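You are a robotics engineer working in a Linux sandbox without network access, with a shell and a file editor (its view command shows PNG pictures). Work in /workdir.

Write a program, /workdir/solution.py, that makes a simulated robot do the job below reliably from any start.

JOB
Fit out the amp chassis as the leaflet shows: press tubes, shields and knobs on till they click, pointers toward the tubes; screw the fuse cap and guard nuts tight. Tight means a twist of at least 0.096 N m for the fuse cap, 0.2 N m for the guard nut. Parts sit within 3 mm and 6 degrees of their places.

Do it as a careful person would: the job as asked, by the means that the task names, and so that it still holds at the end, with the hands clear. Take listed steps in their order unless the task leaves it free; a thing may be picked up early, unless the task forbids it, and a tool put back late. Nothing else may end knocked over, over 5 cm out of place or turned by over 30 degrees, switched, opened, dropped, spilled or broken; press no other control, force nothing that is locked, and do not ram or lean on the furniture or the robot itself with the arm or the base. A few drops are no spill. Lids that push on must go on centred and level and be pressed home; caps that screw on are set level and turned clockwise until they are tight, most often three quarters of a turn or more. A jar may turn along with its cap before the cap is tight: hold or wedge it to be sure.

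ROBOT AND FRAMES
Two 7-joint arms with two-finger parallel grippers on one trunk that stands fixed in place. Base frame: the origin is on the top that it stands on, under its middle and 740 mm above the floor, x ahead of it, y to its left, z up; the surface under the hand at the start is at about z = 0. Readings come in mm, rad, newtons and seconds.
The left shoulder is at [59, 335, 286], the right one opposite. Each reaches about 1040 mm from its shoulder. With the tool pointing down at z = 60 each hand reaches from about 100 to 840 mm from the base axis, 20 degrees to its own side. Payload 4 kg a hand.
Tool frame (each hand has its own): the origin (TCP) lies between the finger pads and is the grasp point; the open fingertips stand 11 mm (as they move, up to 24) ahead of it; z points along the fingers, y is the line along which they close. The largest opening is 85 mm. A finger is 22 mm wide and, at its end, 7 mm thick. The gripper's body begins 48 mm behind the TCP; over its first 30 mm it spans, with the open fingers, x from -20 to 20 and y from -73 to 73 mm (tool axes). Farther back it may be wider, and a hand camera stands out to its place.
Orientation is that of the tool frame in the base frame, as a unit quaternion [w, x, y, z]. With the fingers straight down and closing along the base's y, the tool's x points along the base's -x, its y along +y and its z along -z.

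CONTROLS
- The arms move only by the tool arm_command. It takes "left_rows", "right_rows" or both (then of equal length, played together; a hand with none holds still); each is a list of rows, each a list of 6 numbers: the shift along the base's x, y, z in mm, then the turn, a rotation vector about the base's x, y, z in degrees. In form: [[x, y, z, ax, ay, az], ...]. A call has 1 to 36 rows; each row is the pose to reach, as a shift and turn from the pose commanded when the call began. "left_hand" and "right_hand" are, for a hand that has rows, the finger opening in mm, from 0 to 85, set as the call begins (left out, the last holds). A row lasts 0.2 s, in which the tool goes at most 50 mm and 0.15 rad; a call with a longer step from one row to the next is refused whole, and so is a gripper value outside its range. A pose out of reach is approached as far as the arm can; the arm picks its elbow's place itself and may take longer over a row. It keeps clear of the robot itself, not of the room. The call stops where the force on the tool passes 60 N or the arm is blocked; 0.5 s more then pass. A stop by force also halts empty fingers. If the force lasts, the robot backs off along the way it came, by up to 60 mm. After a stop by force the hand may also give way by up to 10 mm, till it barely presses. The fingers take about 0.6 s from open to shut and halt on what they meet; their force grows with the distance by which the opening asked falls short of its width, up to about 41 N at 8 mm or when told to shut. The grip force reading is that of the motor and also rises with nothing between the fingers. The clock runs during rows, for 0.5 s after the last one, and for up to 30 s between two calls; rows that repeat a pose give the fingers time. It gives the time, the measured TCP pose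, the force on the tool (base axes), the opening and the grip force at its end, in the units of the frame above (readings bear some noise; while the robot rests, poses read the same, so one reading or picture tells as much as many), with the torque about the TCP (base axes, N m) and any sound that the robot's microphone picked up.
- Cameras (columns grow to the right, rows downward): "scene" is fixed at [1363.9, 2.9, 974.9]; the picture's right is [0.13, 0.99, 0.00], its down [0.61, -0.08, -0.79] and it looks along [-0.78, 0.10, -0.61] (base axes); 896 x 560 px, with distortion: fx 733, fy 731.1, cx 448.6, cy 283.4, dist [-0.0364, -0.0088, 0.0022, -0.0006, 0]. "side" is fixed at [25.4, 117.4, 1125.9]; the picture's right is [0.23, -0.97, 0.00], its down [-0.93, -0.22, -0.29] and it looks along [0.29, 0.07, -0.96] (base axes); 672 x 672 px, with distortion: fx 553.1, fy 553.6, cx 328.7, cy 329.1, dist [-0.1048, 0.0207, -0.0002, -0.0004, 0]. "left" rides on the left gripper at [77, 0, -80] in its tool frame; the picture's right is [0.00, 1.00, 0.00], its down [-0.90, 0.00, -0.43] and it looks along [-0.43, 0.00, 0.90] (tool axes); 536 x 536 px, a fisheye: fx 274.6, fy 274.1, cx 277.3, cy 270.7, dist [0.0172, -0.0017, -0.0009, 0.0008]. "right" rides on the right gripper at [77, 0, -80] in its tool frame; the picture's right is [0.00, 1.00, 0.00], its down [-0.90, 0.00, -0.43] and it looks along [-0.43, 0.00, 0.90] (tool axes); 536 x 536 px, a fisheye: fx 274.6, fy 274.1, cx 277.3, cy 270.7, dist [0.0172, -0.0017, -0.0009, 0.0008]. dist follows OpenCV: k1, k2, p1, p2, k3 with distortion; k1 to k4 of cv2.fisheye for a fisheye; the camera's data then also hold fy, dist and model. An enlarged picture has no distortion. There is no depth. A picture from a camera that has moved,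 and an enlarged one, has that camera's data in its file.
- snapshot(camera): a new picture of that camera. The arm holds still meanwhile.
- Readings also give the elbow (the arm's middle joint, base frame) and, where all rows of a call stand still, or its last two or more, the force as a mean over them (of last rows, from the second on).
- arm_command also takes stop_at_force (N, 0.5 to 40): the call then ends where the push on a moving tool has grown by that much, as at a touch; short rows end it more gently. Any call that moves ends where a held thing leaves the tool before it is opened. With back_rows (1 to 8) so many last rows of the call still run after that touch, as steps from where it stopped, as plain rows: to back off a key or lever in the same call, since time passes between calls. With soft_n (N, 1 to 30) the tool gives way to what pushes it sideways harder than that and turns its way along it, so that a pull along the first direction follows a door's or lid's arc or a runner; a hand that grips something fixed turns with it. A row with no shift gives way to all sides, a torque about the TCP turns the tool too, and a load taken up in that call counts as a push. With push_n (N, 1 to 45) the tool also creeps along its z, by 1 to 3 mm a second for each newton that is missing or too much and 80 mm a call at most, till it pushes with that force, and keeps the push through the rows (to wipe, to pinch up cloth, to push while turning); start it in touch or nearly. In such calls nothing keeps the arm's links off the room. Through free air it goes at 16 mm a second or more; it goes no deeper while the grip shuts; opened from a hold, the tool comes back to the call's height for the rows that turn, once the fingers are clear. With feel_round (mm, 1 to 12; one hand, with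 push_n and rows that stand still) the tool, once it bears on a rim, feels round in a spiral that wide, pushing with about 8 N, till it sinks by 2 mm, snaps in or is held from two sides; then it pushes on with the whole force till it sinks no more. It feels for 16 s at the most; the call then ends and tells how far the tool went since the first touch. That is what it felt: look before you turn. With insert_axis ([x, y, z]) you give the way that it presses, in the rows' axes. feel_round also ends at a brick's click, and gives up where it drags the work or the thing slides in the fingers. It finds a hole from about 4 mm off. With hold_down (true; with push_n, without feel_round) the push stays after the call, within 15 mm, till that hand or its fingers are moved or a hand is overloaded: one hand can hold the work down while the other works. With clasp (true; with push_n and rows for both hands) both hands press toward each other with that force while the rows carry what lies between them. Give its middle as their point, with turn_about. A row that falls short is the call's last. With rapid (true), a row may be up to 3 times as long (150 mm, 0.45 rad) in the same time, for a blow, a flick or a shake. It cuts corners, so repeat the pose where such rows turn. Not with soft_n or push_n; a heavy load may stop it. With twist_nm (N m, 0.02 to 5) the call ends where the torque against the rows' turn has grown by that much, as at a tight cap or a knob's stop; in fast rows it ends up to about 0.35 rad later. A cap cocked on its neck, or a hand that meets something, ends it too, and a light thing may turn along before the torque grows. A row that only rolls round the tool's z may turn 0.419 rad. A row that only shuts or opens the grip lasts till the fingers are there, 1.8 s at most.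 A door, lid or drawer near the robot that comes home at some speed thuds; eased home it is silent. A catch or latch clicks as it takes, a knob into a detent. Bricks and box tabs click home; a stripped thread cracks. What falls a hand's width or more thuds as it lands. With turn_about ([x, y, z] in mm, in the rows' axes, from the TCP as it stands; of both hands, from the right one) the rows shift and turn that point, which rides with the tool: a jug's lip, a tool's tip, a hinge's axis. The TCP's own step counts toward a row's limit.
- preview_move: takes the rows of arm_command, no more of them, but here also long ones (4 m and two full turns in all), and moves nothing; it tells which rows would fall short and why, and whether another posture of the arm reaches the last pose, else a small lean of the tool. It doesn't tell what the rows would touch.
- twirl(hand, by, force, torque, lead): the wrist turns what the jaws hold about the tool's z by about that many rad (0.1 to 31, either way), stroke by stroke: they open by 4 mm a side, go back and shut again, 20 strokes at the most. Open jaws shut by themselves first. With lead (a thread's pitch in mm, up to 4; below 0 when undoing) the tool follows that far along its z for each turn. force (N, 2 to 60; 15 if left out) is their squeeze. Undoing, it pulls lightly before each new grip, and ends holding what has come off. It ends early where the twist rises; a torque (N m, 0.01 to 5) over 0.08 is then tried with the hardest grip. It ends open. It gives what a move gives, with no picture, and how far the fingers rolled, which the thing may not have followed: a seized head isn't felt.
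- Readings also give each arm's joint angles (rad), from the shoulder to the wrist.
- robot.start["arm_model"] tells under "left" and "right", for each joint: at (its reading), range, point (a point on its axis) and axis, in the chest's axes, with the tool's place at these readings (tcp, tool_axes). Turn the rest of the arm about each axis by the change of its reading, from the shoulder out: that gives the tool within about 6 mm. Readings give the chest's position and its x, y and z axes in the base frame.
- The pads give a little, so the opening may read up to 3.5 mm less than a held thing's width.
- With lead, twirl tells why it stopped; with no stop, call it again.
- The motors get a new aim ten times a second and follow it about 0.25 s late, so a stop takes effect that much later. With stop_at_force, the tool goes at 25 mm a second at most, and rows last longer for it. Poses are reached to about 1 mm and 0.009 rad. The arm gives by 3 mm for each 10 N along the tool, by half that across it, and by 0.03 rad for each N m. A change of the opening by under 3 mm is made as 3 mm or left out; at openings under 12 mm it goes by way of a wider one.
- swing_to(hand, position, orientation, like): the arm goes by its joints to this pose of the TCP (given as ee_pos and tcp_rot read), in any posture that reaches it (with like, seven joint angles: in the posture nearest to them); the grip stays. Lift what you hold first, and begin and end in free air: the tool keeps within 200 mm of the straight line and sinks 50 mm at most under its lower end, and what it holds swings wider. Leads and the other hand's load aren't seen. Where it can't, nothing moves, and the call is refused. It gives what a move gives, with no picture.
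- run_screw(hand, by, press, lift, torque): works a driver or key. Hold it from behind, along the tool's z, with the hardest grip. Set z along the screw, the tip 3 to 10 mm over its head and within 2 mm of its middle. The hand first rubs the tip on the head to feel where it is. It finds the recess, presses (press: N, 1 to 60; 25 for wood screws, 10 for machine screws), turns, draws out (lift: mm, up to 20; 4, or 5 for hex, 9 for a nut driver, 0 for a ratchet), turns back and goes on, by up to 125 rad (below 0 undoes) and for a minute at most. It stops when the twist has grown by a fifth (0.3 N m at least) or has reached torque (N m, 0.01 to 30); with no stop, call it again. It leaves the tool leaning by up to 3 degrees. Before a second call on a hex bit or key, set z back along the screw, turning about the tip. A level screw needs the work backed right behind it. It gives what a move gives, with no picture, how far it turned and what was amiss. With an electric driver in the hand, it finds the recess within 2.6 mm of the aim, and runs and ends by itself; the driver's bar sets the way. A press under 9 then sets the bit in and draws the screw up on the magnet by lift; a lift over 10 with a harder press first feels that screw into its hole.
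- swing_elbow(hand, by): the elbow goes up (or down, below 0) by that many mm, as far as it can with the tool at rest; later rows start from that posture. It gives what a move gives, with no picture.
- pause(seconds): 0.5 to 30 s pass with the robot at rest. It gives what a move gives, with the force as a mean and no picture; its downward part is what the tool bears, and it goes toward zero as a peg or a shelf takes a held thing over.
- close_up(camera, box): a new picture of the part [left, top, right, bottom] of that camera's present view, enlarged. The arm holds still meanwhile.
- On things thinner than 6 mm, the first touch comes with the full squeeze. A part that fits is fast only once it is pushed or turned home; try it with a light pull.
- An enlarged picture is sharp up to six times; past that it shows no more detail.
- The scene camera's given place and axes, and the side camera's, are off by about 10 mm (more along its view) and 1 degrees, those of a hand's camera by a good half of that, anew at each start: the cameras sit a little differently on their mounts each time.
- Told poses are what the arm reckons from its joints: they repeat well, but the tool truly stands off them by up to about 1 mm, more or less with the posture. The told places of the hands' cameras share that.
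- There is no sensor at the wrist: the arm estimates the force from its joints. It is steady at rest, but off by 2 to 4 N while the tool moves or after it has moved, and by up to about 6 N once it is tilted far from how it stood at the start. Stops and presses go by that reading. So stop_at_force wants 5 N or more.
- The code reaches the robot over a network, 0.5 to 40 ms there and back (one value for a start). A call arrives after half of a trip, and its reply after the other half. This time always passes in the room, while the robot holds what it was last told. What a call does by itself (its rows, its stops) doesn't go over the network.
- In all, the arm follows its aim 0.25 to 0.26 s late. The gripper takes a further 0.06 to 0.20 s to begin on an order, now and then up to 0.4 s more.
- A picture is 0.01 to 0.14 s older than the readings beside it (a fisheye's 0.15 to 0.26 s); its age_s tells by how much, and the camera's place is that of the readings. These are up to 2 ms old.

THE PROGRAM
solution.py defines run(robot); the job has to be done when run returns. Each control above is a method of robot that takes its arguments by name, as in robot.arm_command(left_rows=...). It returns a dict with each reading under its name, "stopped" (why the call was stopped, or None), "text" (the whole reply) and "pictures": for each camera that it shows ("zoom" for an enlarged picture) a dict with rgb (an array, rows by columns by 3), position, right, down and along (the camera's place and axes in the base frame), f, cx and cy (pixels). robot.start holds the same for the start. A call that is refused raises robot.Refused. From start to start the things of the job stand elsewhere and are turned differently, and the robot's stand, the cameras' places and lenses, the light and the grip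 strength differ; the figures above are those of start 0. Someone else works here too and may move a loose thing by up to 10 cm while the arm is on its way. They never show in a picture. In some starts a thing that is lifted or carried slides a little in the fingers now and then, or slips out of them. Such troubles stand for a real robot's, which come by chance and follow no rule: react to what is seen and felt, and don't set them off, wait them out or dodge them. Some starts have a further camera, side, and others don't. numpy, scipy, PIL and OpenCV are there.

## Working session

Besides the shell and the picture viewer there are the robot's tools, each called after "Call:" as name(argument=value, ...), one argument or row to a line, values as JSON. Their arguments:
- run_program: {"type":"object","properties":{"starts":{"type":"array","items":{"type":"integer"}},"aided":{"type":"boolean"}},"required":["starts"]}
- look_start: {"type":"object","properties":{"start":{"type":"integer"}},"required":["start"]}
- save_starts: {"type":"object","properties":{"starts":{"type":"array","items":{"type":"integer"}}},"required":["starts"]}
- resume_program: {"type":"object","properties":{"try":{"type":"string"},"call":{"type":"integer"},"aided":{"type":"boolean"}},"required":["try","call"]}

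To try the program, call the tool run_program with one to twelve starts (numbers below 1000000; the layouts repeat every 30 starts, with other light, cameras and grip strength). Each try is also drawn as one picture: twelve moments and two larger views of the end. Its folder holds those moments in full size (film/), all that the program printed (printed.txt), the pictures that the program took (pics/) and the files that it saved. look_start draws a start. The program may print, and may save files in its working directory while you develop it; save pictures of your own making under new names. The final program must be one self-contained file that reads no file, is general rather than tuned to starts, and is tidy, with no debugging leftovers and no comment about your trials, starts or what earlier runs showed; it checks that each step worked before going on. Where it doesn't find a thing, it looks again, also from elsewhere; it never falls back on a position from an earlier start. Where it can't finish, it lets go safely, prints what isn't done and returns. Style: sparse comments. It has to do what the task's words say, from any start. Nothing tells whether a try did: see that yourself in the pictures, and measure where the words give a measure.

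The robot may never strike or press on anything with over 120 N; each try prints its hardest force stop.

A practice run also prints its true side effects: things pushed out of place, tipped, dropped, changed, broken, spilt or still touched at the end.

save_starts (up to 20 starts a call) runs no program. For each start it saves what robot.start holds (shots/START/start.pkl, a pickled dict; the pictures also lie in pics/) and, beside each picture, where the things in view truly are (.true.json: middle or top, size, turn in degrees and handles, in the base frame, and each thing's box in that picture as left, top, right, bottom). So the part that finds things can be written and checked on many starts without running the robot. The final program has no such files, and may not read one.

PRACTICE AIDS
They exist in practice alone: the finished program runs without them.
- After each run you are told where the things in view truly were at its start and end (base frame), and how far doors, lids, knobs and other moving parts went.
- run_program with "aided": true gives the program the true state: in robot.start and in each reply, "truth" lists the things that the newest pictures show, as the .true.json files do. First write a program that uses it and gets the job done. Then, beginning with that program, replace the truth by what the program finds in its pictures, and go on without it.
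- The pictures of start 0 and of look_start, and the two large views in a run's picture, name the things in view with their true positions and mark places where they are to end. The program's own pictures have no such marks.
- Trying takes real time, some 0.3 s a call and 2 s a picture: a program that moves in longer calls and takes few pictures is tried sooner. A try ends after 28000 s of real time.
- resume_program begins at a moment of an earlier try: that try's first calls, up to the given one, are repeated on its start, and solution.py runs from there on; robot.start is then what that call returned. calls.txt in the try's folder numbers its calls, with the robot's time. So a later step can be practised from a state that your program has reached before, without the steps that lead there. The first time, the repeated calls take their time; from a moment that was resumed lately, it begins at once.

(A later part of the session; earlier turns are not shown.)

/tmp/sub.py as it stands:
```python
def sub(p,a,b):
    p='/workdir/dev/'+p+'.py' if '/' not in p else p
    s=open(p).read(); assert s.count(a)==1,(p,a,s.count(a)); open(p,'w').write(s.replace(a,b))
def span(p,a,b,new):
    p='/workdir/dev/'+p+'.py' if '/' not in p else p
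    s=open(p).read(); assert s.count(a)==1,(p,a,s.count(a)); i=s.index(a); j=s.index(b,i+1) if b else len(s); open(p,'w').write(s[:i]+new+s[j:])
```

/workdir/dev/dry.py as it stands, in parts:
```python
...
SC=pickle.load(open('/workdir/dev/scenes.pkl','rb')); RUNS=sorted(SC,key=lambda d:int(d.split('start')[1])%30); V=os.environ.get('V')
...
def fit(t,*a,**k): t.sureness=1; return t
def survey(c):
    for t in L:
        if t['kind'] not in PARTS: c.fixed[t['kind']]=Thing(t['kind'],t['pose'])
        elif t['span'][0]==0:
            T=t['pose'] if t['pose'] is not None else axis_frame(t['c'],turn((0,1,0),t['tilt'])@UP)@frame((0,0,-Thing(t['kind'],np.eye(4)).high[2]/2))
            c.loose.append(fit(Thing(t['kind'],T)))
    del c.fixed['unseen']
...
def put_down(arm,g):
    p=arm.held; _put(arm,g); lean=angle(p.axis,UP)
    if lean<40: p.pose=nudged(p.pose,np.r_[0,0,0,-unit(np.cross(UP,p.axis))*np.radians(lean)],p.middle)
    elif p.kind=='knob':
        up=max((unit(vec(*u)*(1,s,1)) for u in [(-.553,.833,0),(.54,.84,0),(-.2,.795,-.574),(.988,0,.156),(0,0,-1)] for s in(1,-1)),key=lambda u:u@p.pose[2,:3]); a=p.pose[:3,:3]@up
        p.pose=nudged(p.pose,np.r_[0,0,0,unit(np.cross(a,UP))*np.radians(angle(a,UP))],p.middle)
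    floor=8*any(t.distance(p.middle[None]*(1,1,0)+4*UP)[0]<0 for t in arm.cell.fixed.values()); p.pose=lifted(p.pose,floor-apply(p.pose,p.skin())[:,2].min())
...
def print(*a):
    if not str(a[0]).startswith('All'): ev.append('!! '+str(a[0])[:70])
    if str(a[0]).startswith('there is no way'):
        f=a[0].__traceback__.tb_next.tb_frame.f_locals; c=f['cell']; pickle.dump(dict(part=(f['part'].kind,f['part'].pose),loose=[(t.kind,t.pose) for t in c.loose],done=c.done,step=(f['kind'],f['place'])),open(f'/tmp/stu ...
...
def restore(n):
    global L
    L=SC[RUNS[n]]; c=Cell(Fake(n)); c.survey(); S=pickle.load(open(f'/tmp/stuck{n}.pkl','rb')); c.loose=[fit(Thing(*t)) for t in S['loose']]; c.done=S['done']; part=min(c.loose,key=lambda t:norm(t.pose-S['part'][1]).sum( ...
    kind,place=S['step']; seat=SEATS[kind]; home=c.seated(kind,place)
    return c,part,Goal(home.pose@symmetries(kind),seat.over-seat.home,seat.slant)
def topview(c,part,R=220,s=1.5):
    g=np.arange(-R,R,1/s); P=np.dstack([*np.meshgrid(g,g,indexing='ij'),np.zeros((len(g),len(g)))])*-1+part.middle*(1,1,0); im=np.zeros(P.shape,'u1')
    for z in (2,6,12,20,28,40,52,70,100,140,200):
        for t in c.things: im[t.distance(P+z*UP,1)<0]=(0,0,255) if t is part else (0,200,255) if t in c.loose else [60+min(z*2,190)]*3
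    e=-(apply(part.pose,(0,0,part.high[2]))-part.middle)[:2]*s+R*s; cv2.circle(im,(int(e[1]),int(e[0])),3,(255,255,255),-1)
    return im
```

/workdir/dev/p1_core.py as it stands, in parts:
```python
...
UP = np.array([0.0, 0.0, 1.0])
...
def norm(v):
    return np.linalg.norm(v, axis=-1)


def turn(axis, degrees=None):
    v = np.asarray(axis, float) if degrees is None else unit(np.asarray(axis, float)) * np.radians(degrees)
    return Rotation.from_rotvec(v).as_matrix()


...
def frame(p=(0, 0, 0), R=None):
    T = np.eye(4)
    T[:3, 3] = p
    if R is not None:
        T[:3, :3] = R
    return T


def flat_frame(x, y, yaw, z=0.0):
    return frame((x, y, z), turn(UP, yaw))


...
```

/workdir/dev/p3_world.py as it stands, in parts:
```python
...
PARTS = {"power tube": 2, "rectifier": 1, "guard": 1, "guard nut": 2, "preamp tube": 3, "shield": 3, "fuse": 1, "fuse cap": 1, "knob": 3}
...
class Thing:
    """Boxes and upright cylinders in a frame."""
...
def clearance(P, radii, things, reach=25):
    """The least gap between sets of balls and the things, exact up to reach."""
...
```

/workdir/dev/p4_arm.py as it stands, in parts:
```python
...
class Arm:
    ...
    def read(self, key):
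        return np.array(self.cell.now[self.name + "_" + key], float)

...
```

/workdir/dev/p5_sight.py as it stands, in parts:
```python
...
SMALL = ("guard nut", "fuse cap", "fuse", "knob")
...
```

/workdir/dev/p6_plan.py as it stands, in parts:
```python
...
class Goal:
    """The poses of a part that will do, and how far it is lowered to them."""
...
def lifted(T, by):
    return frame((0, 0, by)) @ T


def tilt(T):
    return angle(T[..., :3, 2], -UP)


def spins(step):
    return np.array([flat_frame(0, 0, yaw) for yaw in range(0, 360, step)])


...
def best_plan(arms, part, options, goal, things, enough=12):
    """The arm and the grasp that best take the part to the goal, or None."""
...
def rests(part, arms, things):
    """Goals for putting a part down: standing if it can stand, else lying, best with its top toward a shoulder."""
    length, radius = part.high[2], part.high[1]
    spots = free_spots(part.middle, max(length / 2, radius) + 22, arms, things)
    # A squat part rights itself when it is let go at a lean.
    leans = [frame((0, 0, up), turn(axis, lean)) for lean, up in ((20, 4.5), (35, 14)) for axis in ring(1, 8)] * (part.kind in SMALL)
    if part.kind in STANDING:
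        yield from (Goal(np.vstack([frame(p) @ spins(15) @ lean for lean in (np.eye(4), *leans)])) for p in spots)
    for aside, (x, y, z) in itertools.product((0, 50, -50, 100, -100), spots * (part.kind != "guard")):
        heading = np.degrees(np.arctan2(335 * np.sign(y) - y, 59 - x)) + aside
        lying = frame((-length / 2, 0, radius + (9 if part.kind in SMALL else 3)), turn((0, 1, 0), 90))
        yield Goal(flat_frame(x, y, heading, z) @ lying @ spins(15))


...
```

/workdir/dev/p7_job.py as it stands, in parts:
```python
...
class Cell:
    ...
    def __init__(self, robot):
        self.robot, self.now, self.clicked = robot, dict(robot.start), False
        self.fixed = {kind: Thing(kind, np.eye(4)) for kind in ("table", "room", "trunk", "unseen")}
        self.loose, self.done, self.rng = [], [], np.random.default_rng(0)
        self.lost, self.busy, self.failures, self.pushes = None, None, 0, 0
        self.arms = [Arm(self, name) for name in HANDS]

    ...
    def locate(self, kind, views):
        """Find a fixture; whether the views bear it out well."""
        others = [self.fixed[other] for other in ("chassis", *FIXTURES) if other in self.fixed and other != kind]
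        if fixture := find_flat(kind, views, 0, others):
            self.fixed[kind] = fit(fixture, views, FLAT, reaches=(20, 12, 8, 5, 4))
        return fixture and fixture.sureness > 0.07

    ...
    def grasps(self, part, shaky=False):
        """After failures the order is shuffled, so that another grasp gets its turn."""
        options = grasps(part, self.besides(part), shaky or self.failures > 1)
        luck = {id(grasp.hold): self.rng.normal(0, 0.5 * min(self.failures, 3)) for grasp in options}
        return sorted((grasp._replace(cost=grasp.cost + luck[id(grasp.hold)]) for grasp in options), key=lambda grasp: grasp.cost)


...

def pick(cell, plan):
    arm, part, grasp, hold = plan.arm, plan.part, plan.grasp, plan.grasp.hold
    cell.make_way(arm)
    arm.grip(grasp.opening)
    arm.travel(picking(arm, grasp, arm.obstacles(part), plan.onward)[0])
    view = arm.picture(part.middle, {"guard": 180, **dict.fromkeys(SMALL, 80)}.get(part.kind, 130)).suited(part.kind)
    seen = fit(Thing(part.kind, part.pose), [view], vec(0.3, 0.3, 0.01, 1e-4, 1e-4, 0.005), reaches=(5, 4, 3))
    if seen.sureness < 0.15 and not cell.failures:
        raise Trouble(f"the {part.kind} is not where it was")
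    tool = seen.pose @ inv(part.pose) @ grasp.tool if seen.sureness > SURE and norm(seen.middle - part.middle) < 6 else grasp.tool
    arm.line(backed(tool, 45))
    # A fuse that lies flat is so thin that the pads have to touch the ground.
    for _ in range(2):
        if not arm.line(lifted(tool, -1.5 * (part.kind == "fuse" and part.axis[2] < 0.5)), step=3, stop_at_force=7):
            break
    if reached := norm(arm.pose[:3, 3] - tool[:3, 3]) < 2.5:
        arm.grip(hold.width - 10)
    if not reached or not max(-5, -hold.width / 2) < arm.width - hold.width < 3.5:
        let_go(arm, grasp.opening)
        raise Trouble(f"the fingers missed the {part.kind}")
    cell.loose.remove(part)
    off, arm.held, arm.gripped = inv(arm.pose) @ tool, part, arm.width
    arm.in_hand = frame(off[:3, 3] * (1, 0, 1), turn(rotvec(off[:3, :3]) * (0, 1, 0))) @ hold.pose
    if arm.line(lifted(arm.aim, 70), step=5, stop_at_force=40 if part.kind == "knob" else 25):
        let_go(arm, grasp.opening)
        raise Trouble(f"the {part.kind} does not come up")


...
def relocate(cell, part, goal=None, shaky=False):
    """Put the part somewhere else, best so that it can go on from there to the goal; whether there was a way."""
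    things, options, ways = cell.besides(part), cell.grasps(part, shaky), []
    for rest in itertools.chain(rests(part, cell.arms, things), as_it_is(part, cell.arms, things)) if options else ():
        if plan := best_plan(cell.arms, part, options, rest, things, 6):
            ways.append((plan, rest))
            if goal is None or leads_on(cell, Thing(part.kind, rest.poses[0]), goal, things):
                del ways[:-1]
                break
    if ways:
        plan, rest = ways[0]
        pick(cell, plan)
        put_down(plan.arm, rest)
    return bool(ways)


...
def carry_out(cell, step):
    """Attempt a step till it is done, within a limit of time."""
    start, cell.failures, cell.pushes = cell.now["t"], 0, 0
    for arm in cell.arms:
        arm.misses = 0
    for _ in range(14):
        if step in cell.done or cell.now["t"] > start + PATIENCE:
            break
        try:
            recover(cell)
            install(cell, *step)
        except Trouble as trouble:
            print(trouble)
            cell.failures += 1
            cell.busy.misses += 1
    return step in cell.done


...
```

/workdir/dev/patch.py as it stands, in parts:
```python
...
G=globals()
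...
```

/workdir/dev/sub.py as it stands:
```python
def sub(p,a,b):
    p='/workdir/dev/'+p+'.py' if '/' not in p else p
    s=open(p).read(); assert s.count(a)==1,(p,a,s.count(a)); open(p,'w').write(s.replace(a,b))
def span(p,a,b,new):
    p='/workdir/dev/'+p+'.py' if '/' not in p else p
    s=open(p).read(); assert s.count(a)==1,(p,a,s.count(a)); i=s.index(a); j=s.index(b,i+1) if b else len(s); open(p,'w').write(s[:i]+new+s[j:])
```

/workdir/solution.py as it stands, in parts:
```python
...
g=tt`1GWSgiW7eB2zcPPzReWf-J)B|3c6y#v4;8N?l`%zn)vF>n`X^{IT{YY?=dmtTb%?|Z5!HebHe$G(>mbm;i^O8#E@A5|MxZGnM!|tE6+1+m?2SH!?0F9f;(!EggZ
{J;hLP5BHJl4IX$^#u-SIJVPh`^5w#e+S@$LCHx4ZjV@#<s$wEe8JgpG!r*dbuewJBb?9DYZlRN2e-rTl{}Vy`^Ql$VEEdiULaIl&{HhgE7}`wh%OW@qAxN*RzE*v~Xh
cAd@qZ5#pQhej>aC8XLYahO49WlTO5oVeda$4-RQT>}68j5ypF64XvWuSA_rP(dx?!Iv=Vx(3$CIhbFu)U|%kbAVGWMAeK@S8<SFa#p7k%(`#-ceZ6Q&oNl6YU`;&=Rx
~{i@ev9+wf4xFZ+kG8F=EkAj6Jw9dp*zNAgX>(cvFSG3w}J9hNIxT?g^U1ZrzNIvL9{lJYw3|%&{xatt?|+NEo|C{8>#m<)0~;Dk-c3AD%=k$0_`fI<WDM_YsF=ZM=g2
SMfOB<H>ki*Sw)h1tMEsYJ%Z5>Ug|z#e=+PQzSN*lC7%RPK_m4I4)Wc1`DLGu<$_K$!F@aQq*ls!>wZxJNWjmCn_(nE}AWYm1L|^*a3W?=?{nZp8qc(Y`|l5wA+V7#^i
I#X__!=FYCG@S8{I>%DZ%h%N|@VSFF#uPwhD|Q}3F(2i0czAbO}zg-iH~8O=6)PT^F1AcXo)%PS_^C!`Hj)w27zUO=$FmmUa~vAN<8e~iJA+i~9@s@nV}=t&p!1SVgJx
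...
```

```bash
cd /workdir/dev; python3 - <<'E'
exec(open('/workdir/dev/sub.py').read())
sub('p7_job','fixture.sureness > 0.07','fixture.sureness > 0.05')
E
timeout 560 python3 dry.py 11 12 13 14 15 16 17 18; free -m; cat /sys/fs/cgroup/memory.max 2>/dev/null; cp ../net3.pkl ../net3a.pkl; tail -1 ../train3.log; python3 build.py ../net3a.pkl 16 dev
```

```text
11 robot 1760 cpu 46 PUT preamp tube t113>90; PUT shield t90>90; PUSH! preamp tube 146; PUSH preamp tube 81; PUT preamp tube t90>90; PUT shield t90>90
12 robot 1711 cpu 40 ROLL! preamp tube 30; PUT preamp tube t90>90; PUT shield t90>90 x2; PUT fuse cap t90>90; PUT fuse cap t90>0
13 robot 1161 cpu 22 PUT power tube t94>90; PUT preamp tube t83>90; PUT preamp tube t90>90 x13; !! Not done: preamp tube, preamp tube, preamp tube, shield, shield, shiel
14 robot 1592 cpu 28 PUT power tube t93>90; PUSH preamp tube 21; PUT shield t90>90
15 robot 1854 cpu 42 PUT power tube t93>90; PUT rectifier t90>90; PUT preamp tube t89>90; PUT preamp tube t91>90 x2; PUT shield t90>90; !! there is no way to take the next part
16 robot 1737 cpu 42 PUT guard nut t36>0; PUSH preamp tube 146; PUT preamp tube t90>90; PUSH preamp tube 143; PUT preamp tube t89>90; PUT preamp tube t91>90; PUSH knob 36
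17 robot 1667 cpu 42 PUT guard nut t90>0; PUSH preamp tube 111; PUT preamp tube t91>90; PUT shield t90>0; PUT shield t90>90; PUT knob t0>0
18 robot 1173 cpu 32 PUSH preamp tube 56; PUSH preamp tube 108; PUT preamp tube t90>90 x13; !! Not done: preamp tube, preamp tube, shield, shield, shield, fuse, fuse
               total        used        free      shared  buff/cache   available
Mem:            3984        1500        2304          14         434        2483
Swap:              0           0           0
13999 4059 430.5 23.3 65.4 15.4 27.8 30.8 40.0 18.7 7.6 11.5 23.6 12.2 21.8 18.1 24.8 27.8 11.7 12.5 10.3 27.1
91345 179376
```

```bash
cd /workdir/dev; V=1 timeout 560 python3 dry.py 13 18 15 | cut -c1-260
```

```text
13 robot 1161 cpu 26 
 power tube left s0 w29.5 c0.7; 
 power tube left s90 w29.5 c4.4; PUT power tube t94>90 [369. 430.  16.] > [516. 239.  19.]; 
 power tube right s60 w29.5 c3.6; 
 rectifier left s0 w37.6 c1.4; 
 guard right s0 w46 c1.8; 
 guard nut right s15 w25 c4.2; 
 guard nut right s0 w25 c2.1; 
 preamp tube left s110 w21 c3.4; PUT preamp tube t83>90 [213. 420.  18.] > [479. 393.  14.]; 
 preamp tube left s90 w21 c1.5; PUT preamp tube t90>90 [450. 389.  11.] > [479. 393.  14.]; 
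 preamp tube left s90 w21 c1.2; PUT preamp tube t90>90 [450. 389.  11.] > [479. 393.  14.]; 
 preamp tube left s90 w21 c1.5; PUT preamp tube t90>90 [450. 389.  11.] > [479. 393.  14.]; 
 preamp tube left s90 w21 c1.2; PUT preamp tube t90>90 [450. 389.  11.] > [479. 393.  14.]; 
 preamp tube left s90 w21 c1.5; PUT preamp tube t90>90 [450. 389.  11.] > [479. 393.  14.]; 
 preamp tube left s90 w21 c1.2; PUT preamp tube t90>90 [450. 389.  11.] > [479. 393.  14.]; 
 preamp tube left s90 w21 c1.5; PUT preamp tube t90>90 [450. 389.  11.] > [479. 393.  14.]; 
 preamp tube left s90 w21 c1.2; PUT preamp tube t90>90 [450. 389.  11.] > [479. 393.  14.]; 
 preamp tube left s90 w21 c1.5; PUT preamp tube t90>90 [450. 389.  11.] > [479. 393.  14.]; 
 preamp tube left s90 w21 c1.2; PUT preamp tube t90>90 [450. 389.  11.] > [479. 393.  14.]; 
 preamp tube left s90 w21 c1.5; PUT preamp tube t90>90 [450. 389.  11.] > [479. 393.  14.]; 
 preamp tube left s90 w21 c1.2; PUT preamp tube t90>90 [450. 389.  11.] > [479. 393.  14.]; 
 preamp tube left s90 w21 c1.5; PUT preamp tube t90>90 [450. 389.  11.] > [479. 393.  14.]; !! Not done: preamp tube, preamp tube, preamp tube, shield, shield, shiel
18 robot 1173 cpu 31 
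 power tube left s0 w29.5 c0.8; 
 power tube left s0 w29.5 c0.9; 
 rectifier left s45 w37.6 c3.1; 
 guard right s0 w46 c2.7; 
 guard nut right s0 w25 c3.2; 
 guard nut right s0 w25 c2.4; [348. 525.  10.] [56. -1.  0.]; PUSH preamp tube 56; 
 preamp tube left s60 w21 c7.2; [245. 533.  10.] [-108.    0.   -0.]; PUSH preamp tube 108; 
 preamp tube left s75 w21 c3.5; PUT preamp tube t90>90 [137. 533.  10.] > [479. 394.  14.]; 
 preamp tube left s90 w21 c1.2; PUT preamp tube t90>90 [450. 390.  11.] > [479. 394.  14.]; 
 preamp tube left s90 w21 c1.5; PUT preamp tube t90>90 [450. 390.  11.] > [479. 394.  14.]; 
 preamp tube left s90 w21 c1.2; PUT preamp tube t90>90 [450. 390.  11.] > [479. 394.  14.]; 
 preamp tube left s90 w21 c1.5; PUT preamp tube t90>90 [450. 390.  11.] > [479. 394.  14.]; 
 preamp tube left s90 w21 c1.2; PUT preamp tube t90>90 [450. 390.  11.] > [479. 394.  14.]; 
 preamp tube left s90 w21 c1.5; PUT preamp tube t90>90 [450. 390.  11.] > [479. 394.  14.]; 
 preamp tube left s90 w21 c1.2; PUT preamp tube t90>90 [450. 390.  11.] > [479. 394.  14.]; 
 preamp tube left s90 w21 c1.5; PUT preamp tube t90>90 [450. 390.  11.] > [479. 394.  14.]; 
 preamp tube left s90 w21 c1.2; PUT preamp tube t90>90 [450. 390.  11.] > [479. 394.  14.]; 
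 preamp tube left s90 w21 c1.5; PUT preamp tube t90>90 [450. 390.  11.] > [479. 394.  14.]; 
 preamp tube left s90 w21 c1.2; PUT preamp tube t90>90 [450. 390.  11.] > [479. 394.  14.]; 
 preamp tube left s90 w21 c1.5; PUT preamp tube t90>90 [450. 390.  11.] > [479. 394.  14.]; !! Not done: preamp tube, preamp tube, shield, shield, shield, fuse, fuse
15 robot 1854 cpu 43 
 power tube left s0 w29.5 c1.0; 
 power tube left s90 w29.5 c3.2; PUT power tube t93>90 [406. 480.  16.] > [ 575. -193.   20.]; 
 power tube left s60 w29.5 c3.2; 
 rectifier left s90 w37.6 c2.2; PUT rectifier t90>90 [489. 419.  17.] > [521. 424.  22.]; 
 rectifier right s60 w37.6 c4.1; 
 guard right s0 w46 c1.6; 
 guard nut right s0 w25 c3.3; 
 guard nut right s0 w25 c2.2; 
 preamp tube left s90 w21 c4.2; PUT preamp tube t89>90 [413. 265.  10.] > [ 538. -198.   14.]; 
 preamp tube left s60 w21 c5.9; 
 preamp tube left s180 w59.0 c16.6; PUT preamp tube t91>90 [279. 483.  10.] > [ 538. -198.   14.]; 
 preamp tube right s60 w21 c6.2; 
 preamp tube right s180 w59.0 c16.2; PUT preamp tube t91>90 [200. 478.  10.] > [ 538. -198.   14.]; 
 preamp tube left s60 w21 c5.3; 
 shield right s38 w31.5 c4.3; 
 shield left s38 w31.5 c4.9; 
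 shield left s135 w31.5 c3.6; PUT shield t90>90 [ 95. 448.  16.] > [480. 442.  19.]; 
 shield right s60 w31.5 c6.9; 
 fuse left s0 w6 c2.4; 
 fuse cap right s0 w24.4 c1.9; 
 knob left s0 w11.2 c3.4 x2; !! there is no way to take the next part
```

```bash
cd /workdir/dev; cat > /tmp/b.py <<'E'
import sys; sys.argv=sys.argv[:1]
exec(open('/workdir/dev/dry.py').read())
c,part,goal=restore(15); print=_print; np.set_printoptions(precision=2)
print(part.kind,part.middle,part.pose,[(t.kind,t.middle) for t in c.loose]); G=c.grasps(part); print(len(G),[(g.hold.width,g.hold.slant,round(tilt(g.tool))) for g in G[:10]])
cv2.imwrite('/workdir/view/a.png',topview(c,part,150,2))
for t in SC[RUNS[15]]:
    if t['kind']=='knob': print({k:v for k,v in t.items() if k!='views'})
print(RUNS[15])
E
python3 /tmp/b.py
```

```text
knob [ 305.63 -249.84   10.5 ] [[   0.99    0.11    0.    305.63]
 [  -0.11    0.99    0.   -249.84]
 [   0.      0.      1.      0.  ]
 [   0.      0.      0.      1.  ]] [('knob', array([ 305.63, -249.84,   10.5 ]))]
0 []
{'kind': 'knob', 'pose': array([[  -0.36,    0.93,    0.  ,  184.08],
       [  -0.93,   -0.36,    0.  , -235.2 ],
       [   0.  ,    0.  ,    1.  ,    8.5 ],
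       [   0.  ,    0.  ,    0.  ,    1.  ]]), 'c': array([ 183., -238.,   19.]), 'tilt': 0, 'yaw': 159.0, 'span': (0, 77)}
{'kind': 'knob', 'c': array([ 224.69, -291.44,   18.5 ]), 'span': (0, 77), 'pose': array([[  -0.98,    0.19,    0.  ,  227.64],
       [  -0.19,   -0.98,    0.  , -290.87],
       [   0.  ,    0.  ,    1.  ,    8.  ],
       [   0.  ,    0.  ,    0.  ,    1.  ]]), 'tilt': 0, 'yaw': np.float64(-259.020648443817), 'est': True}
{'kind': 'knob', 'c': array([ 308.61, -250.18,   10.5 ]), 'span': (0, 77), 'pose': array([[   0.99,    0.11,    0.  ,  305.63],
       [  -0.11,    0.99,    0.  , -249.84],
       [   0.  ,    0.  ,    1.  ,    0.  ],
       [   0.  ,    0.  ,    0.  ,    1.  ]]), 'tilt': 0, 'yaw': np.float64(-96.60031442470276), 'est': True}
/workdir/runs/012_start105
```

View /workdir/view/a.png

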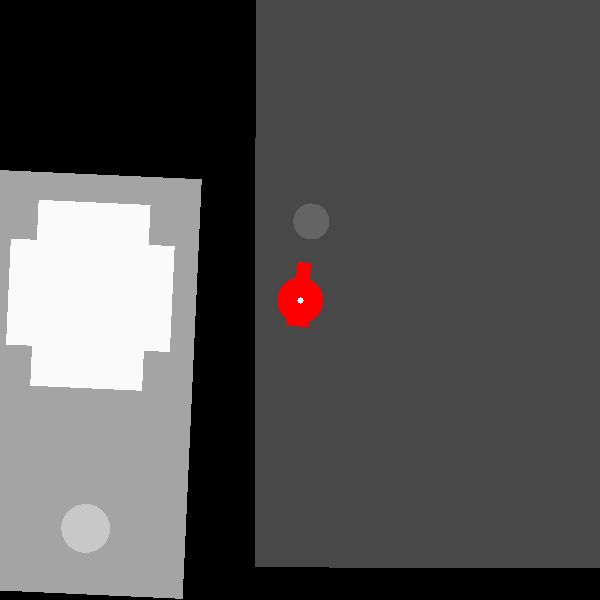

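```bash
cd /workdir/dev; python3 - <<'E'
exec(open('/workdir/dev/sub.py').read())
sub('p6_plan','''        lying = frame((-length / 2, 0, radius + (9 if part.kind in SMALL else 3)), turn((0, 1, 0), 90))
        yield Goal(flat_frame(x, y, heading, z) @ lying @ spins(15))''',
'''        lying = flat_frame(x, y, heading, z) @ frame((-length / 2, 0, radius), turn((0, 1, 0), 90)) @ spins(15)
        yield Goal(np.vstack([lying, lifted(lying, 9 if part.kind in SMALL else 3)]))''')
sub('p7_job','''        if plan := best_plan(cell.arms, part, options, rest, things, 6):
''','''        tried = any(norm(T - rest.poses[0]).max() < 0.5 for T in cell.rested)
        if not tried and (plan := best_plan(cell.arms, part, options, rest, things, 6)):
''')
sub('p7_job','''        pick(cell, plan)
        put_down(plan.arm, rest)
''','''        pick(cell, plan)
        cell.rested.append(rest.poses[0])
        put_down(plan.arm, rest)
''')
sub('p7_job','''self.loose, self.done, self.rng = [], [], np.random.default_rng(0)''','''self.loose, self.done, self.rested, self.rng = [], [], [], np.random.default_rng(0)''')
sub('p7_job','''start, cell.failures, cell.pushes = cell.now["t"], 0, 0''','''start, cell.failures, cell.pushes, cell.rested = cell.now["t"], 0, 0, []''')
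sub('dry','''            c.loose.append(fit(Thing(t['kind'],T)))''','''            if t.get('est') and clearance(T[None,None,:3,3]+2*UP,0,[Thing(u['kind'],u['pose']) for u in L if u['kind'] not in PARTS])[0]<0: T=lifted(T,8)
            c.loose.append(fit(Thing(t['kind'],T)))''')
E
timeout 560 python3 dry.py 13 18 15 0 1 2 3 4 5 6 | cut -c1-260
```

```text
13 robot 2006 cpu 51 PUT power tube t94>90; PUT preamp tube t83>90; PUSH preamp tube 108; PUT shield t90>0; PUT shield t90>90; PUT knob t0>0; PUSH knob 18; PUT knob t0>0
18 robot 1873 cpu 55 PUSH preamp tube 56; PUSH preamp tube 108; PUT preamp tube t90>90 x2; PUT shield t90>90; PUT shield t104>0; PUT knob t90>0
15 robot 1902 cpu 48 PUT power tube t93>90; PUT rectifier t90>90; PUT preamp tube t89>90; PUT preamp tube t91>90 x2; PUT shield t90>90
0 robot 1585 cpu 40 PUSH power tube 56; PUT power tube t93>90; PUT preamp tube t91>90; PUSH preamp tube 108; PUT preamp tube t89>90
1 robot 1769 cpu 48 PUSH preamp tube 53; PUT preamp tube t91>90; PUSH preamp tube 81; PUT preamp tube t89>90; PUT fuse cap t90>0; PUT knob t0>0
2 robot 1834 cpu 59 PUSH preamp tube 56; PUT preamp tube t91>90; PUT preamp tube t89>90; PUT shield t90>90; PUT fuse cap t89>90; PUSH knob 33; PUT knob t0>0
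3 robot 1747 cpu 43 PUT preamp tube t89>90; PUSH preamp tube 108; PUT preamp tube t91>90; PUSH preamp tube 56; PUT preamp tube t91>90
```

```bash
cd /workdir/dev; cp ../net3.pkl ../net3a.pkl; tail -1 ../train3.log; python3 build.py ../net3a.pkl 16 dev; python3 -c "import ast;ast.parse(open('/workdir/solution.py').read())"; grep -c "def blind" ../solution.py
```

```text
16499 4853 351.0 22.2 54.6 14.7 24.5 13.4 31.0 9.6 8.4 10.4 18.6 10.0 16.3 13.4 24.2 27.4 15.4 7.5 5.7 23.8
91590 179818
0
```

Call:
run_program(
  starts=[11,12,13,14,15,16,17,18],
  aided=true,
)

```text
start 11: the program ran to its end; ended at 2055 s after 836 calls; force stops 0; side effects: none; picture: runs/021_start11/film.png
truly, at the start (base frame, mm): amp chassis middle [340.0, -88.0, 66.0], turned -89.0 degrees; tube guard middle [367.0, -481.0, 66.0], turned -4.0 degrees; fuse middle [405.0, -357.0, 24.0], turned -94.0 degrees; rectifier tube middle [498.0, 350.0, 17.0], turned 24.0 degrees; power tube middle [392.0, 330.0, 57.0], turned -90.0 degrees; power tube middle [326.0, 327.0, 57.0], turned 138.0 degrees; guard nut middle [495.0, -360.0, 15.0], turned 5.0 degrees; guard nut middle [512.0, -417.0, 15.0], turned 70.0 degrees; preamp tube middle [315.0, 377.0, 10.0], turned -94.0 degrees; preamp tube middle [376.0, 383.0, 10.0], turned 90.0 degrees; preamp tube middle [277.0, 159.0, 16.0], turned -165.0 degrees; tube shield middle [239.0, 322.0, 24.0], turned 80.0 degrees; tube shield middle [255.0, 265.0, 39.0], turned -90.0 degrees; tube shield middle [199.0, 190.0, 21.0], turned 106.0 degrees; fuse cap middle [412.0, -423.0, 20.0], turned 147.0 degrees; pointer knob middle [214.0, -331.0, 11.0], turned -112.0 degrees
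truly, at the end (base frame, mm): amp chassis middle [340.0, -88.0, 66.0], turned -89.0 degrees; tube guard middle [396.0, -24.0, 112.0], turned 91.0 degrees; fuse middle [405.0, -357.0, 24.0], turned -94.0 degrees; rectifier tube middle [397.0, -77.0, 107.0], turned 9.0 degrees; power tube middle [396.0, 27.0, 102.0], turned -135.0 degrees; power tube middle [397.0, -25.0, 102.0], turned 94.0 degrees; guard nut middle [394.0, 97.0, 63.0], turned 65.0 degrees; guard nut middle [399.0, -147.0, 63.0], turned 52.0 degrees; preamp tube middle [452.0, 372.0, 10.0], turned -128.0 degrees; preamp tube middle [490.0, 384.0, 10.0], turned 88.0 degrees; preamp tube middle [474.0, 236.0, 10.0], turned 76.0 degrees; tube shield middle [130.0, 110.0, 16.0], turned 18.0 degrees; tube shield middle [255.0, 265.0, 39.0], turned -90.0 degrees; tube shield middle [199.0, 189.0, 20.0], turned 108.0 degrees; fuse cap middle [412.0, -423.0, 20.0], turned 147.0 degrees; pointer knob middle [214.0, -331.0, 11.0], turned -112.0 degrees
Not done: preamp tube, preamp tube, preamp tube, shield, shield, shield, fuse, fuse cap, knob, knob, knob 2055.3

start 12: the program ran to its end; ended at 3000 s after 1208 calls; force stops 1, the hardest at 60 N; side effects: none; picture: runs/021_start12/film.png
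truly, at the start (base frame, mm): amp chassis middle [335.0, 118.0, 66.0], turned -90.0 degrees; tube guard middle [365.0, -282.0, 66.0], turned 0.0 degrees; fuse middle [395.0, -155.0, 24.0], turned -90.0 degrees; rectifier tube middle [463.0, 530.0, 18.0], turned 7.0 degrees; power tube middle [474.0, 405.0, 16.0], turned 4.0 degrees; power tube middle [392.0, 400.0, 57.0], turned -90.0 degrees; guard nut middle [500.0, -128.0, 15.0], turned -177.0 degrees; guard nut middle [420.0, -210.0, 15.0], turned -19.0 degrees; preamp tube middle [272.0, 575.0, 10.0], turned 90.0 degrees; preamp tube middle [325.0, 465.0, 47.0], turned -90.0 degrees; preamp tube middle [287.0, 379.0, 18.0], turned -177.0 degrees; tube shield middle [146.0, 573.0, 16.0], turned -142.0 degrees; tube shield middle [163.0, 474.0, 16.0], turned -77.0 degrees; tube shield middle [240.0, 347.0, 16.0], turned -83.0 degrees; fuse cap middle [346.0, -105.0, 12.0], turned 180.0 degrees; pointer knob middle [198.0, -174.0, 11.0], turned -35.0 degrees
truly, at the end (base frame, mm): amp chassis middle [336.0, 118.0, 66.0], turned -90.0 degrees; tube guard middle [393.0, 178.0, 112.0], turned 90.0 degrees; fuse middle [395.0, -155.0, 24.0], turned -90.0 degrees; rectifier tube middle [394.0, 128.0, 107.0], turned -135.0 degrees; power tube middle [394.0, 232.0, 102.0], turned 159.0 degrees; power tube middle [394.0, 180.0, 102.0], turned -125.0 degrees; guard nut middle [393.0, 58.0, 63.0], turned -172.0 degrees; guard nut middle [394.0, 302.0, 63.0], turned -38.0 degrees; preamp tube middle [511.0, 498.0, 10.0], turned 110.0 degrees; preamp tube middle [320.0, 163.0, 85.0], turned 120.0 degrees; preamp tube middle [320.0, 223.0, 85.0], turned 33.0 degrees; tube shield middle [146.0, 573.0, 16.0], turned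 -142.0 degrees; tube shield middle [163.0, 474.0, 16.0], turned -77.0 degrees; tube shield middle [237.0, 346.0, 16.0], turned -80.0 degrees; fuse cap middle [346.0, -105.0, 12.0], turned 180.0 degrees; pointer knob middle [198.0, -174.0, 11.0], turned -35.0 degrees
Not done: preamp tube, shield, shield, shield, fuse, fuse cap, knob, knob, knob 2999.7

start 13: the program ran to its end; ended at 2051 s after 852 calls; force stops 0; side effects: none; picture: runs/021_start13/film.png
truly, at the start (base frame, mm): amp chassis middle [279.0, -31.0, 66.0], turned -90.0 degrees; tube guard middle [420.0, -441.0, 63.0], turned -2.0 degrees; fuse middle [345.0, -305.0, 24.0], turned -90.0 degrees; rectifier tube middle [335.0, 316.0, 62.0], turned -89.0 degrees; power tube middle [369.0, 430.0, 16.0], turned 87.0 degrees; power tube middle [336.0, 251.0, 57.0], turned -89.0 degrees; guard nut middle [243.0, -431.0, 15.0], turned -169.0 degrees; guard nut middle [443.0, -305.0, 15.0], turned -42.0 degrees; preamp tube middle [213.0, 420.0, 18.0], turned -7.0 degrees; preamp tube middle [487.0, 310.0, 10.0], turned 159.0 degrees; preamp tube middle [267.0, 193.0, 10.0], turned -83.0 degrees; tube shield middle [170.0, 370.0, 24.0], turned 63.0 degrees; tube shield middle [173.0, 305.0, 24.0], turned 72.0 degrees; tube shield middle [185.0, 244.0, 24.0], turned 31.0 degrees; fuse cap middle [379.0, -381.0, 20.0], turned 167.0 degrees; pointer knob middle [127.0, -269.0, 11.0], turned -112.0 degrees
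truly, at the end (base frame, mm): amp chassis middle [279.0, -31.0, 66.0], turned -90.0 degrees; tube guard middle [420.0, -441.0, 63.0], turned -2.0 degrees; fuse middle [345.0, -305.0, 24.0], turned -90.0 degrees; rectifier tube middle [337.0, -22.0, 107.0], turned -83.0 degrees; power tube middle [338.0, 82.0, 102.0], turned 87.0 degrees; power tube middle [338.0, 30.0, 102.0], turned -120.0 degrees; guard nut middle [243.0, -431.0, 15.0], turned -169.0 degrees; guard nut middle [443.0, -305.0, 15.0], turned -42.0 degrees; preamp tube middle [213.0, 420.0, 18.0], turned -7.0 degrees; preamp tube middle [487.0, 310.0, 10.0], turned 159.0 degrees; preamp tube middle [267.0, 193.0, 10.0], turned -83.0 degrees; tube shield middle [170.0, 370.0, 24.0], turned 63.0 degrees; tube shield middle [173.0, 305.0, 24.0], turned 74.0 degrees; tube shield middle [184.0, 244.0, 24.0], turned 31.0 degrees; fuse cap middle [379.0, -381.0, 20.0], turned 167.0 degrees; pointer knob middle [127.0, -269.0, 11.0], turned -112.0 degrees
Not done: guard, guard nut, guard nut, preamp tube, preamp tube, preamp tube, shield, shield, shield, fuse, fuse cap, knob, knob, knob 2050.6

start 14: the program ran to its end; ended at 1469 s after 602 calls; force stops 0; side effects: none; picture: runs/021_start14/film.png
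truly, at the start (base frame, mm): amp chassis middle [344.0, -71.0, 66.0], turned -90.0 degrees; tube guard middle [342.0, -477.0, 66.0], turned -3.0 degrees; fuse middle [395.0, -355.0, 24.0], turned -90.0 degrees; rectifier tube middle [392.0, 265.0, 62.0], turned -90.0 degrees; power tube middle [493.0, 375.0, 16.0], turned -101.0 degrees; power tube middle [472.0, 296.0, 16.0], turned 11.0 degrees; guard nut middle [460.0, -355.0, 15.0], turned -90.0 degrees; guard nut middle [521.0, -401.0, 8.0], turned 162.0 degrees; preamp tube middle [325.0, 330.0, 47.0], turned -90.0 degrees; preamp tube middle [325.0, 265.0, 47.0], turned -90.0 degrees; preamp tube middle [494.0, 208.0, 10.0], turned -174.0 degrees; tube shield middle [276.0, 290.0, 24.0], turned 5.0 degrees; tube shield middle [159.0, 216.0, 16.0], turned -162.0 degrees; tube shield middle [255.0, 187.0, 24.0], turned -104.0 degrees; fuse cap middle [432.0, -394.0, 20.0], turned 84.0 degrees; pointer knob middle [264.0, -329.0, 19.0], turned 19.0 degrees
truly, at the end (base frame, mm): amp chassis middle [344.0, -71.0, 66.0], turned -90.0 degrees; tube guard middle [342.0, -477.0, 66.0], turned -3.0 degrees; fuse middle [395.0, -355.0, 24.0], turned -90.0 degrees; rectifier tube middle [392.0, 265.0, 62.0], turned -90.0 degrees; power tube middle [402.0, 43.0, 102.0], turned -144.0 degrees; power tube middle [402.0, -9.0, 102.0], turned -113.0 degrees; guard nut middle [460.0, -355.0, 15.0], turned -90.0 degrees; guard nut middle [521.0, -401.0, 8.0], turned 162.0 degrees; preamp tube middle [325.0, 330.0, 47.0], turned -90.0 degrees; preamp tube middle [325.0, 265.0, 47.0], turned -90.0 degrees; preamp tube middle [494.0, 208.0, 10.0], turned -174.0 degrees; tube shield middle [276.0, 290.0, 24.0], turned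 5.0 degrees; tube shield middle [159.0, 216.0, 16.0], turned -162.0 degrees; tube shield middle [255.0, 187.0, 24.0], turned -104.0 degrees; fuse cap middle [432.0, -394.0, 20.0], turned 84.0 degrees; pointer knob middle [264.0, -329.0, 19.0], turned 19.0 degrees
Not done: rectifier, guard, guard nut, guard nut, preamp tube, preamp tube, preamp tube, shield, shield, shield, fuse, fuse cap, knob, knob, knob 1468.6

start 15: the program ran to its end; ended at 2039 s after 842 calls; force stops 0; side effects: none; picture: runs/021_start15/film.png
truly, at the start (base frame, mm): amp chassis middle [271.0, 14.0, 66.0], turned -93.0 degrees; tube guard middle [405.0, -392.0, 63.0], turned -2.0 degrees; fuse middle [345.0, -255.0, 24.0], turned -90.0 degrees; rectifier tube middle [489.0, 419.0, 17.0], turned -169.0 degrees; power tube middle [406.0, 480.0, 16.0], turned 68.0 degrees; power tube middle [340.0, 298.0, 57.0], turned -91.0 degrees; guard nut middle [351.0, -326.0, 15.0], turned -93.0 degrees; guard nut middle [431.0, -331.0, 15.0], turned -143.0 degrees; preamp tube middle [413.0, 265.0, 10.0], turned 158.0 degrees; preamp tube middle [279.0, 483.0, 10.0], turned 91.0 degrees; preamp tube middle [200.0, 478.0, 10.0], turned -89.0 degrees; tube shield middle [95.0, 448.0, 16.0], turned -119.0 degrees; tube shield middle [180.0, 382.0, 24.0], turned 2.0 degrees; tube shield middle [191.0, 284.0, 24.0], turned -51.0 degrees; fuse cap middle [447.0, -278.0, 20.0], turned -91.0 degrees; pointer knob middle [183.0, -238.0, 19.0], turned 159.0 degrees
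truly, at the end (base frame, mm): amp chassis middle [271.0, 14.0, 66.0], turned -93.0 degrees; tube guard middle [398.0, -419.0, 66.0], turned 0.0 degrees; fuse middle [345.0, -255.0, 24.0], turned -90.0 degrees; rectifier tube middle [329.0, 21.0, 107.0], turned -1.0 degrees; power tube middle [334.0, 125.0, 102.0], turned 50.0 degrees; power tube middle [332.0, 73.0, 102.0], turned -124.0 degrees; guard nut middle [351.0, -326.0, 15.0], turned -93.0 degrees; guard nut middle [431.0, -331.0, 15.0], turned -143.0 degrees; preamp tube middle [398.0, 259.0, 10.0], turned 3.0 degrees; preamp tube middle [279.0, 483.0, 10.0], turned 91.0 degrees; preamp tube middle [200.0, 478.0, 10.0], turned -89.0 degrees; tube shield middle [95.0, 448.0, 16.0], turned -119.0 degrees; tube shield middle [180.0, 382.0, 24.0], turned 2.0 degrees; tube shield middle [191.0, 284.0, 24.0], turned -51.0 degrees; fuse cap middle [447.0, -278.0, 20.0], turned -91.0 degrees; pointer knob middle [183.0, -238.0, 19.0], turned 159.0 degrees
Not done: guard, guard nut, guard nut, preamp tube, preamp tube, preamp tube, shield, shield, shield, fuse, fuse cap, knob, knob, knob 2038.7

start 16: the program ran to its end; ended at 1574 s after 639 calls; force stops 0; side effects: none; picture: runs/021_start16/film.png
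truly, at the start (base frame, mm): amp chassis middle [325.0, 120.0, 66.0], turned -90.0 degrees; tube guard middle [365.0, -282.0, 66.0], turned 0.0 degrees; fuse middle [395.0, -155.0, 24.0], turned -90.0 degrees; rectifier tube middle [392.0, 465.0, 62.0], turned -90.0 degrees; power tube middle [477.0, 549.0, 16.0], turned 1.0 degrees; power tube middle [392.0, 400.0, 57.0], turned -90.0 degrees; guard nut middle [340.0, -116.0, 10.0], turned 117.0 degrees; guard nut middle [449.0, -206.0, 15.0], turned -7.0 degrees; preamp tube middle [345.0, 582.0, 10.0], turned 94.0 degrees; preamp tube middle [319.0, 342.0, 10.0], turned -91.0 degrees; preamp tube middle [495.0, 468.0, 10.0], turned -163.0 degrees; tube shield middle [82.0, 565.0, 16.0], turned -167.0 degrees; tube shield middle [151.0, 457.0, 16.0], turned 32.0 degrees; tube shield middle [255.0, 400.0, 39.0], turned -90.0 degrees; fuse cap middle [506.0, -146.0, 20.0], turned -74.0 degrees; pointer knob middle [181.0, -188.0, 11.0], turned 0.0 degrees
truly, at the end (base frame, mm): amp chassis middle [325.0, 120.0, 66.0], turned -90.0 degrees; tube guard middle [365.0, -282.0, 66.0], turned 0.0 degrees; fuse middle [395.0, -155.0, 24.0], turned -90.0 degrees; rectifier tube middle [392.0, 465.0, 62.0], turned -90.0 degrees; power tube middle [383.0, 234.0, 102.0], turned -99.0 degrees; power tube middle [383.0, 182.0, 102.0], turned -120.0 degrees; guard nut middle [340.0, -116.0, 10.0], turned 117.0 degrees; guard nut middle [449.0, -206.0, 15.0], turned -7.0 degrees; preamp tube middle [345.0, 582.0, 10.0], turned 94.0 degrees; preamp tube middle [319.0, 342.0, 10.0], turned -91.0 degrees; preamp tube middle [495.0, 468.0, 10.0], turned -163.0 degrees; tube shield middle [82.0, 565.0, 16.0], turned -167.0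 degrees; tube shield middle [151.0, 457.0, 16.0], turned 32.0 degrees; tube shield middle [255.0, 400.0, 39.0], turned -90.0 degrees; fuse cap middle [506.0, -146.0, 20.0], turned -74.0 degrees; pointer knob middle [181.0, -188.0, 11.0], turned 0.0 degrees
Not done: rectifier, guard, guard nut, guard nut, preamp tube, preamp tube, preamp tube, shield, shield, shield, fuse, fuse cap, knob, knob, knob 1574.0

start 17: the program ran to its end; ended at 2434 s after 1016 calls; force stops 0; side effects: none; picture: runs/021_start17/film.png
truly, at the start (base frame, mm): amp chassis middle [346.0, -80.0, 66.0], turned -95.0 degrees; tube guard middle [365.0, -482.0, 66.0], turned 0.0 degrees; fuse middle [395.0, -355.0, 24.0], turned -90.0 degrees; rectifier tube middle [394.0, 260.0, 62.0], turned -89.0 degrees; power tube middle [516.0, 360.0, 19.0], turned -179.0 degrees; power tube middle [396.0, 195.0, 57.0], turned -89.0 degrees; guard nut middle [428.0, -358.0, 15.0], turned 1.0 degrees; guard nut middle [523.0, -404.0, 12.0], turned 88.0 degrees; preamp tube middle [351.0, 370.0, 10.0], turned 93.0 degrees; preamp tube middle [520.0, 181.0, 10.0], turned -11.0 degrees; preamp tube middle [329.0, 194.0, 47.0], turned -89.0 degrees; tube shield middle [224.0, 354.0, 24.0], turned 159.0 degrees; tube shield middle [114.0, 220.0, 16.0], turned 138.0 degrees; tube shield middle [271.0, 212.0, 24.0], turned 5.0 degrees; fuse cap middle [516.0, -325.0, 16.0], turned 40.0 degrees; pointer knob middle [283.0, -418.0, 19.0], turned 128.0 degrees
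truly, at the end (base frame, mm): amp chassis middle [345.0, -80.0, 66.0], turned -95.0 degrees; tube guard middle [408.0, -24.0, 112.0], turned 85.0 degrees; fuse middle [259.0, -232.0, 70.0], turned -64.0 degrees; rectifier tube middle [404.0, -75.0, 107.0], turned -109.0 degrees; power tube middle [414.0, 28.0, 102.0], turned 3.0 degrees; power tube middle [409.0, -24.0, 102.0], turned -109.0 degrees; guard nut middle [420.0, 98.0, 63.0], turned 30.0 degrees; guard nut middle [398.0, -145.0, 63.0], turned 112.0 degrees; preamp tube middle [339.0, 26.0, 85.0], turned -170.0 degrees; preamp tube middle [345.0, 86.0, 85.0], turned 138.0 degrees; preamp tube middle [334.0, -34.0, 85.0], turned -109.0 degrees; tube shield middle [339.0, 26.0, 86.0], turned 168.0 degrees; tube shield middle [345.0, 86.0, 86.0], turned 78.0 degrees; tube shield middle [334.0, -34.0, 86.0], turned -160.0 degrees; fuse cap middle [259.0, -233.0, 80.0], turned -75.0 degrees; pointer knob middle [269.0, -88.0, 69.0], turned -95.0 degrees
All parts are fitted. 2434.2

start 18: the program ran to its end; ended at 1641 s after 682 calls; force stops 0; side effects: none; picture: runs/021_start18/film.png
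truly, at the start (base frame, mm): amp chassis middle [275.0, 70.0, 66.0], turned -90.0 degrees; tube guard middle [315.0, -332.0, 66.0], turned 0.0 degrees; fuse middle [345.0, -205.0, 24.0], turned -90.0 degrees; rectifier tube middle [417.0, 340.0, 17.0], turned -25.0 degrees; power tube middle [346.0, 411.0, 57.0], turned -167.0 degrees; power tube middle [345.0, 473.0, 57.0], turned -114.0 degrees; guard nut middle [378.0, -199.0, 15.0], turned 24.0 degrees; guard nut middle [410.0, -262.0, 15.0], turned -90.0 degrees; preamp tube middle [348.0, 525.0, 10.0], turned -91.0 degrees; preamp tube middle [245.0, 533.0, 10.0], turned 88.0 degrees; preamp tube middle [223.0, 292.0, 10.0], turned -94.0 degrees; tube shield middle [231.0, 444.0, 24.0], turned -6.0 degrees; tube shield middle [164.0, 431.0, 23.0], turned 163.0 degrees; tube shield middle [176.0, 374.0, 24.0], turned -16.0 degrees; fuse cap middle [345.0, -262.0, 20.0], turned -90.0 degrees; pointer knob middle [258.0, -156.0, 13.0], turned -167.0 degrees
truly, at the end (base frame, mm): amp chassis middle [275.0, 70.0, 66.0], turned -90.0 degrees; tube guard middle [315.0, -332.0, 66.0], turned 0.0 degrees; fuse middle [345.0, -205.0, 24.0], turned -90.0 degrees; rectifier tube middle [333.0, 80.0, 107.0], turned -59.0 degrees; power tube middle [333.0, 184.0, 102.0], turned 148.0 degrees; power tube middle [333.0, 132.0, 102.0], turned -174.0 degrees; guard nut middle [378.0, -199.0, 15.0], turned 24.0 degrees; guard nut middle [410.0, -262.0, 15.0], turned -90.0 degrees; preamp tube middle [348.0, 525.0, 10.0], turned -91.0 degrees; preamp tube middle [245.0, 533.0, 10.0], turned 88.0 degrees; preamp tube middle [223.0, 292.0, 10.0], turned -94.0 degrees; tube shield middle [231.0, 444.0, 24.0], turned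 -6.0 degrees; tube shield middle [164.0, 431.0, 23.0], turned 163.0 degrees; tube shield middle [176.0, 374.0, 24.0], turned -16.0 degrees; fuse cap middle [345.0, -262.0, 20.0], turned -90.0 degrees; pointer knob middle [258.0, -156.0, 13.0], turned -167.0 degrees
Not done: guard, guard nut, guard nut, preamp tube, preamp tube, preamp tube, shield, shield, shield, fuse, fuse cap, knob, knob, knob 1640.6
```

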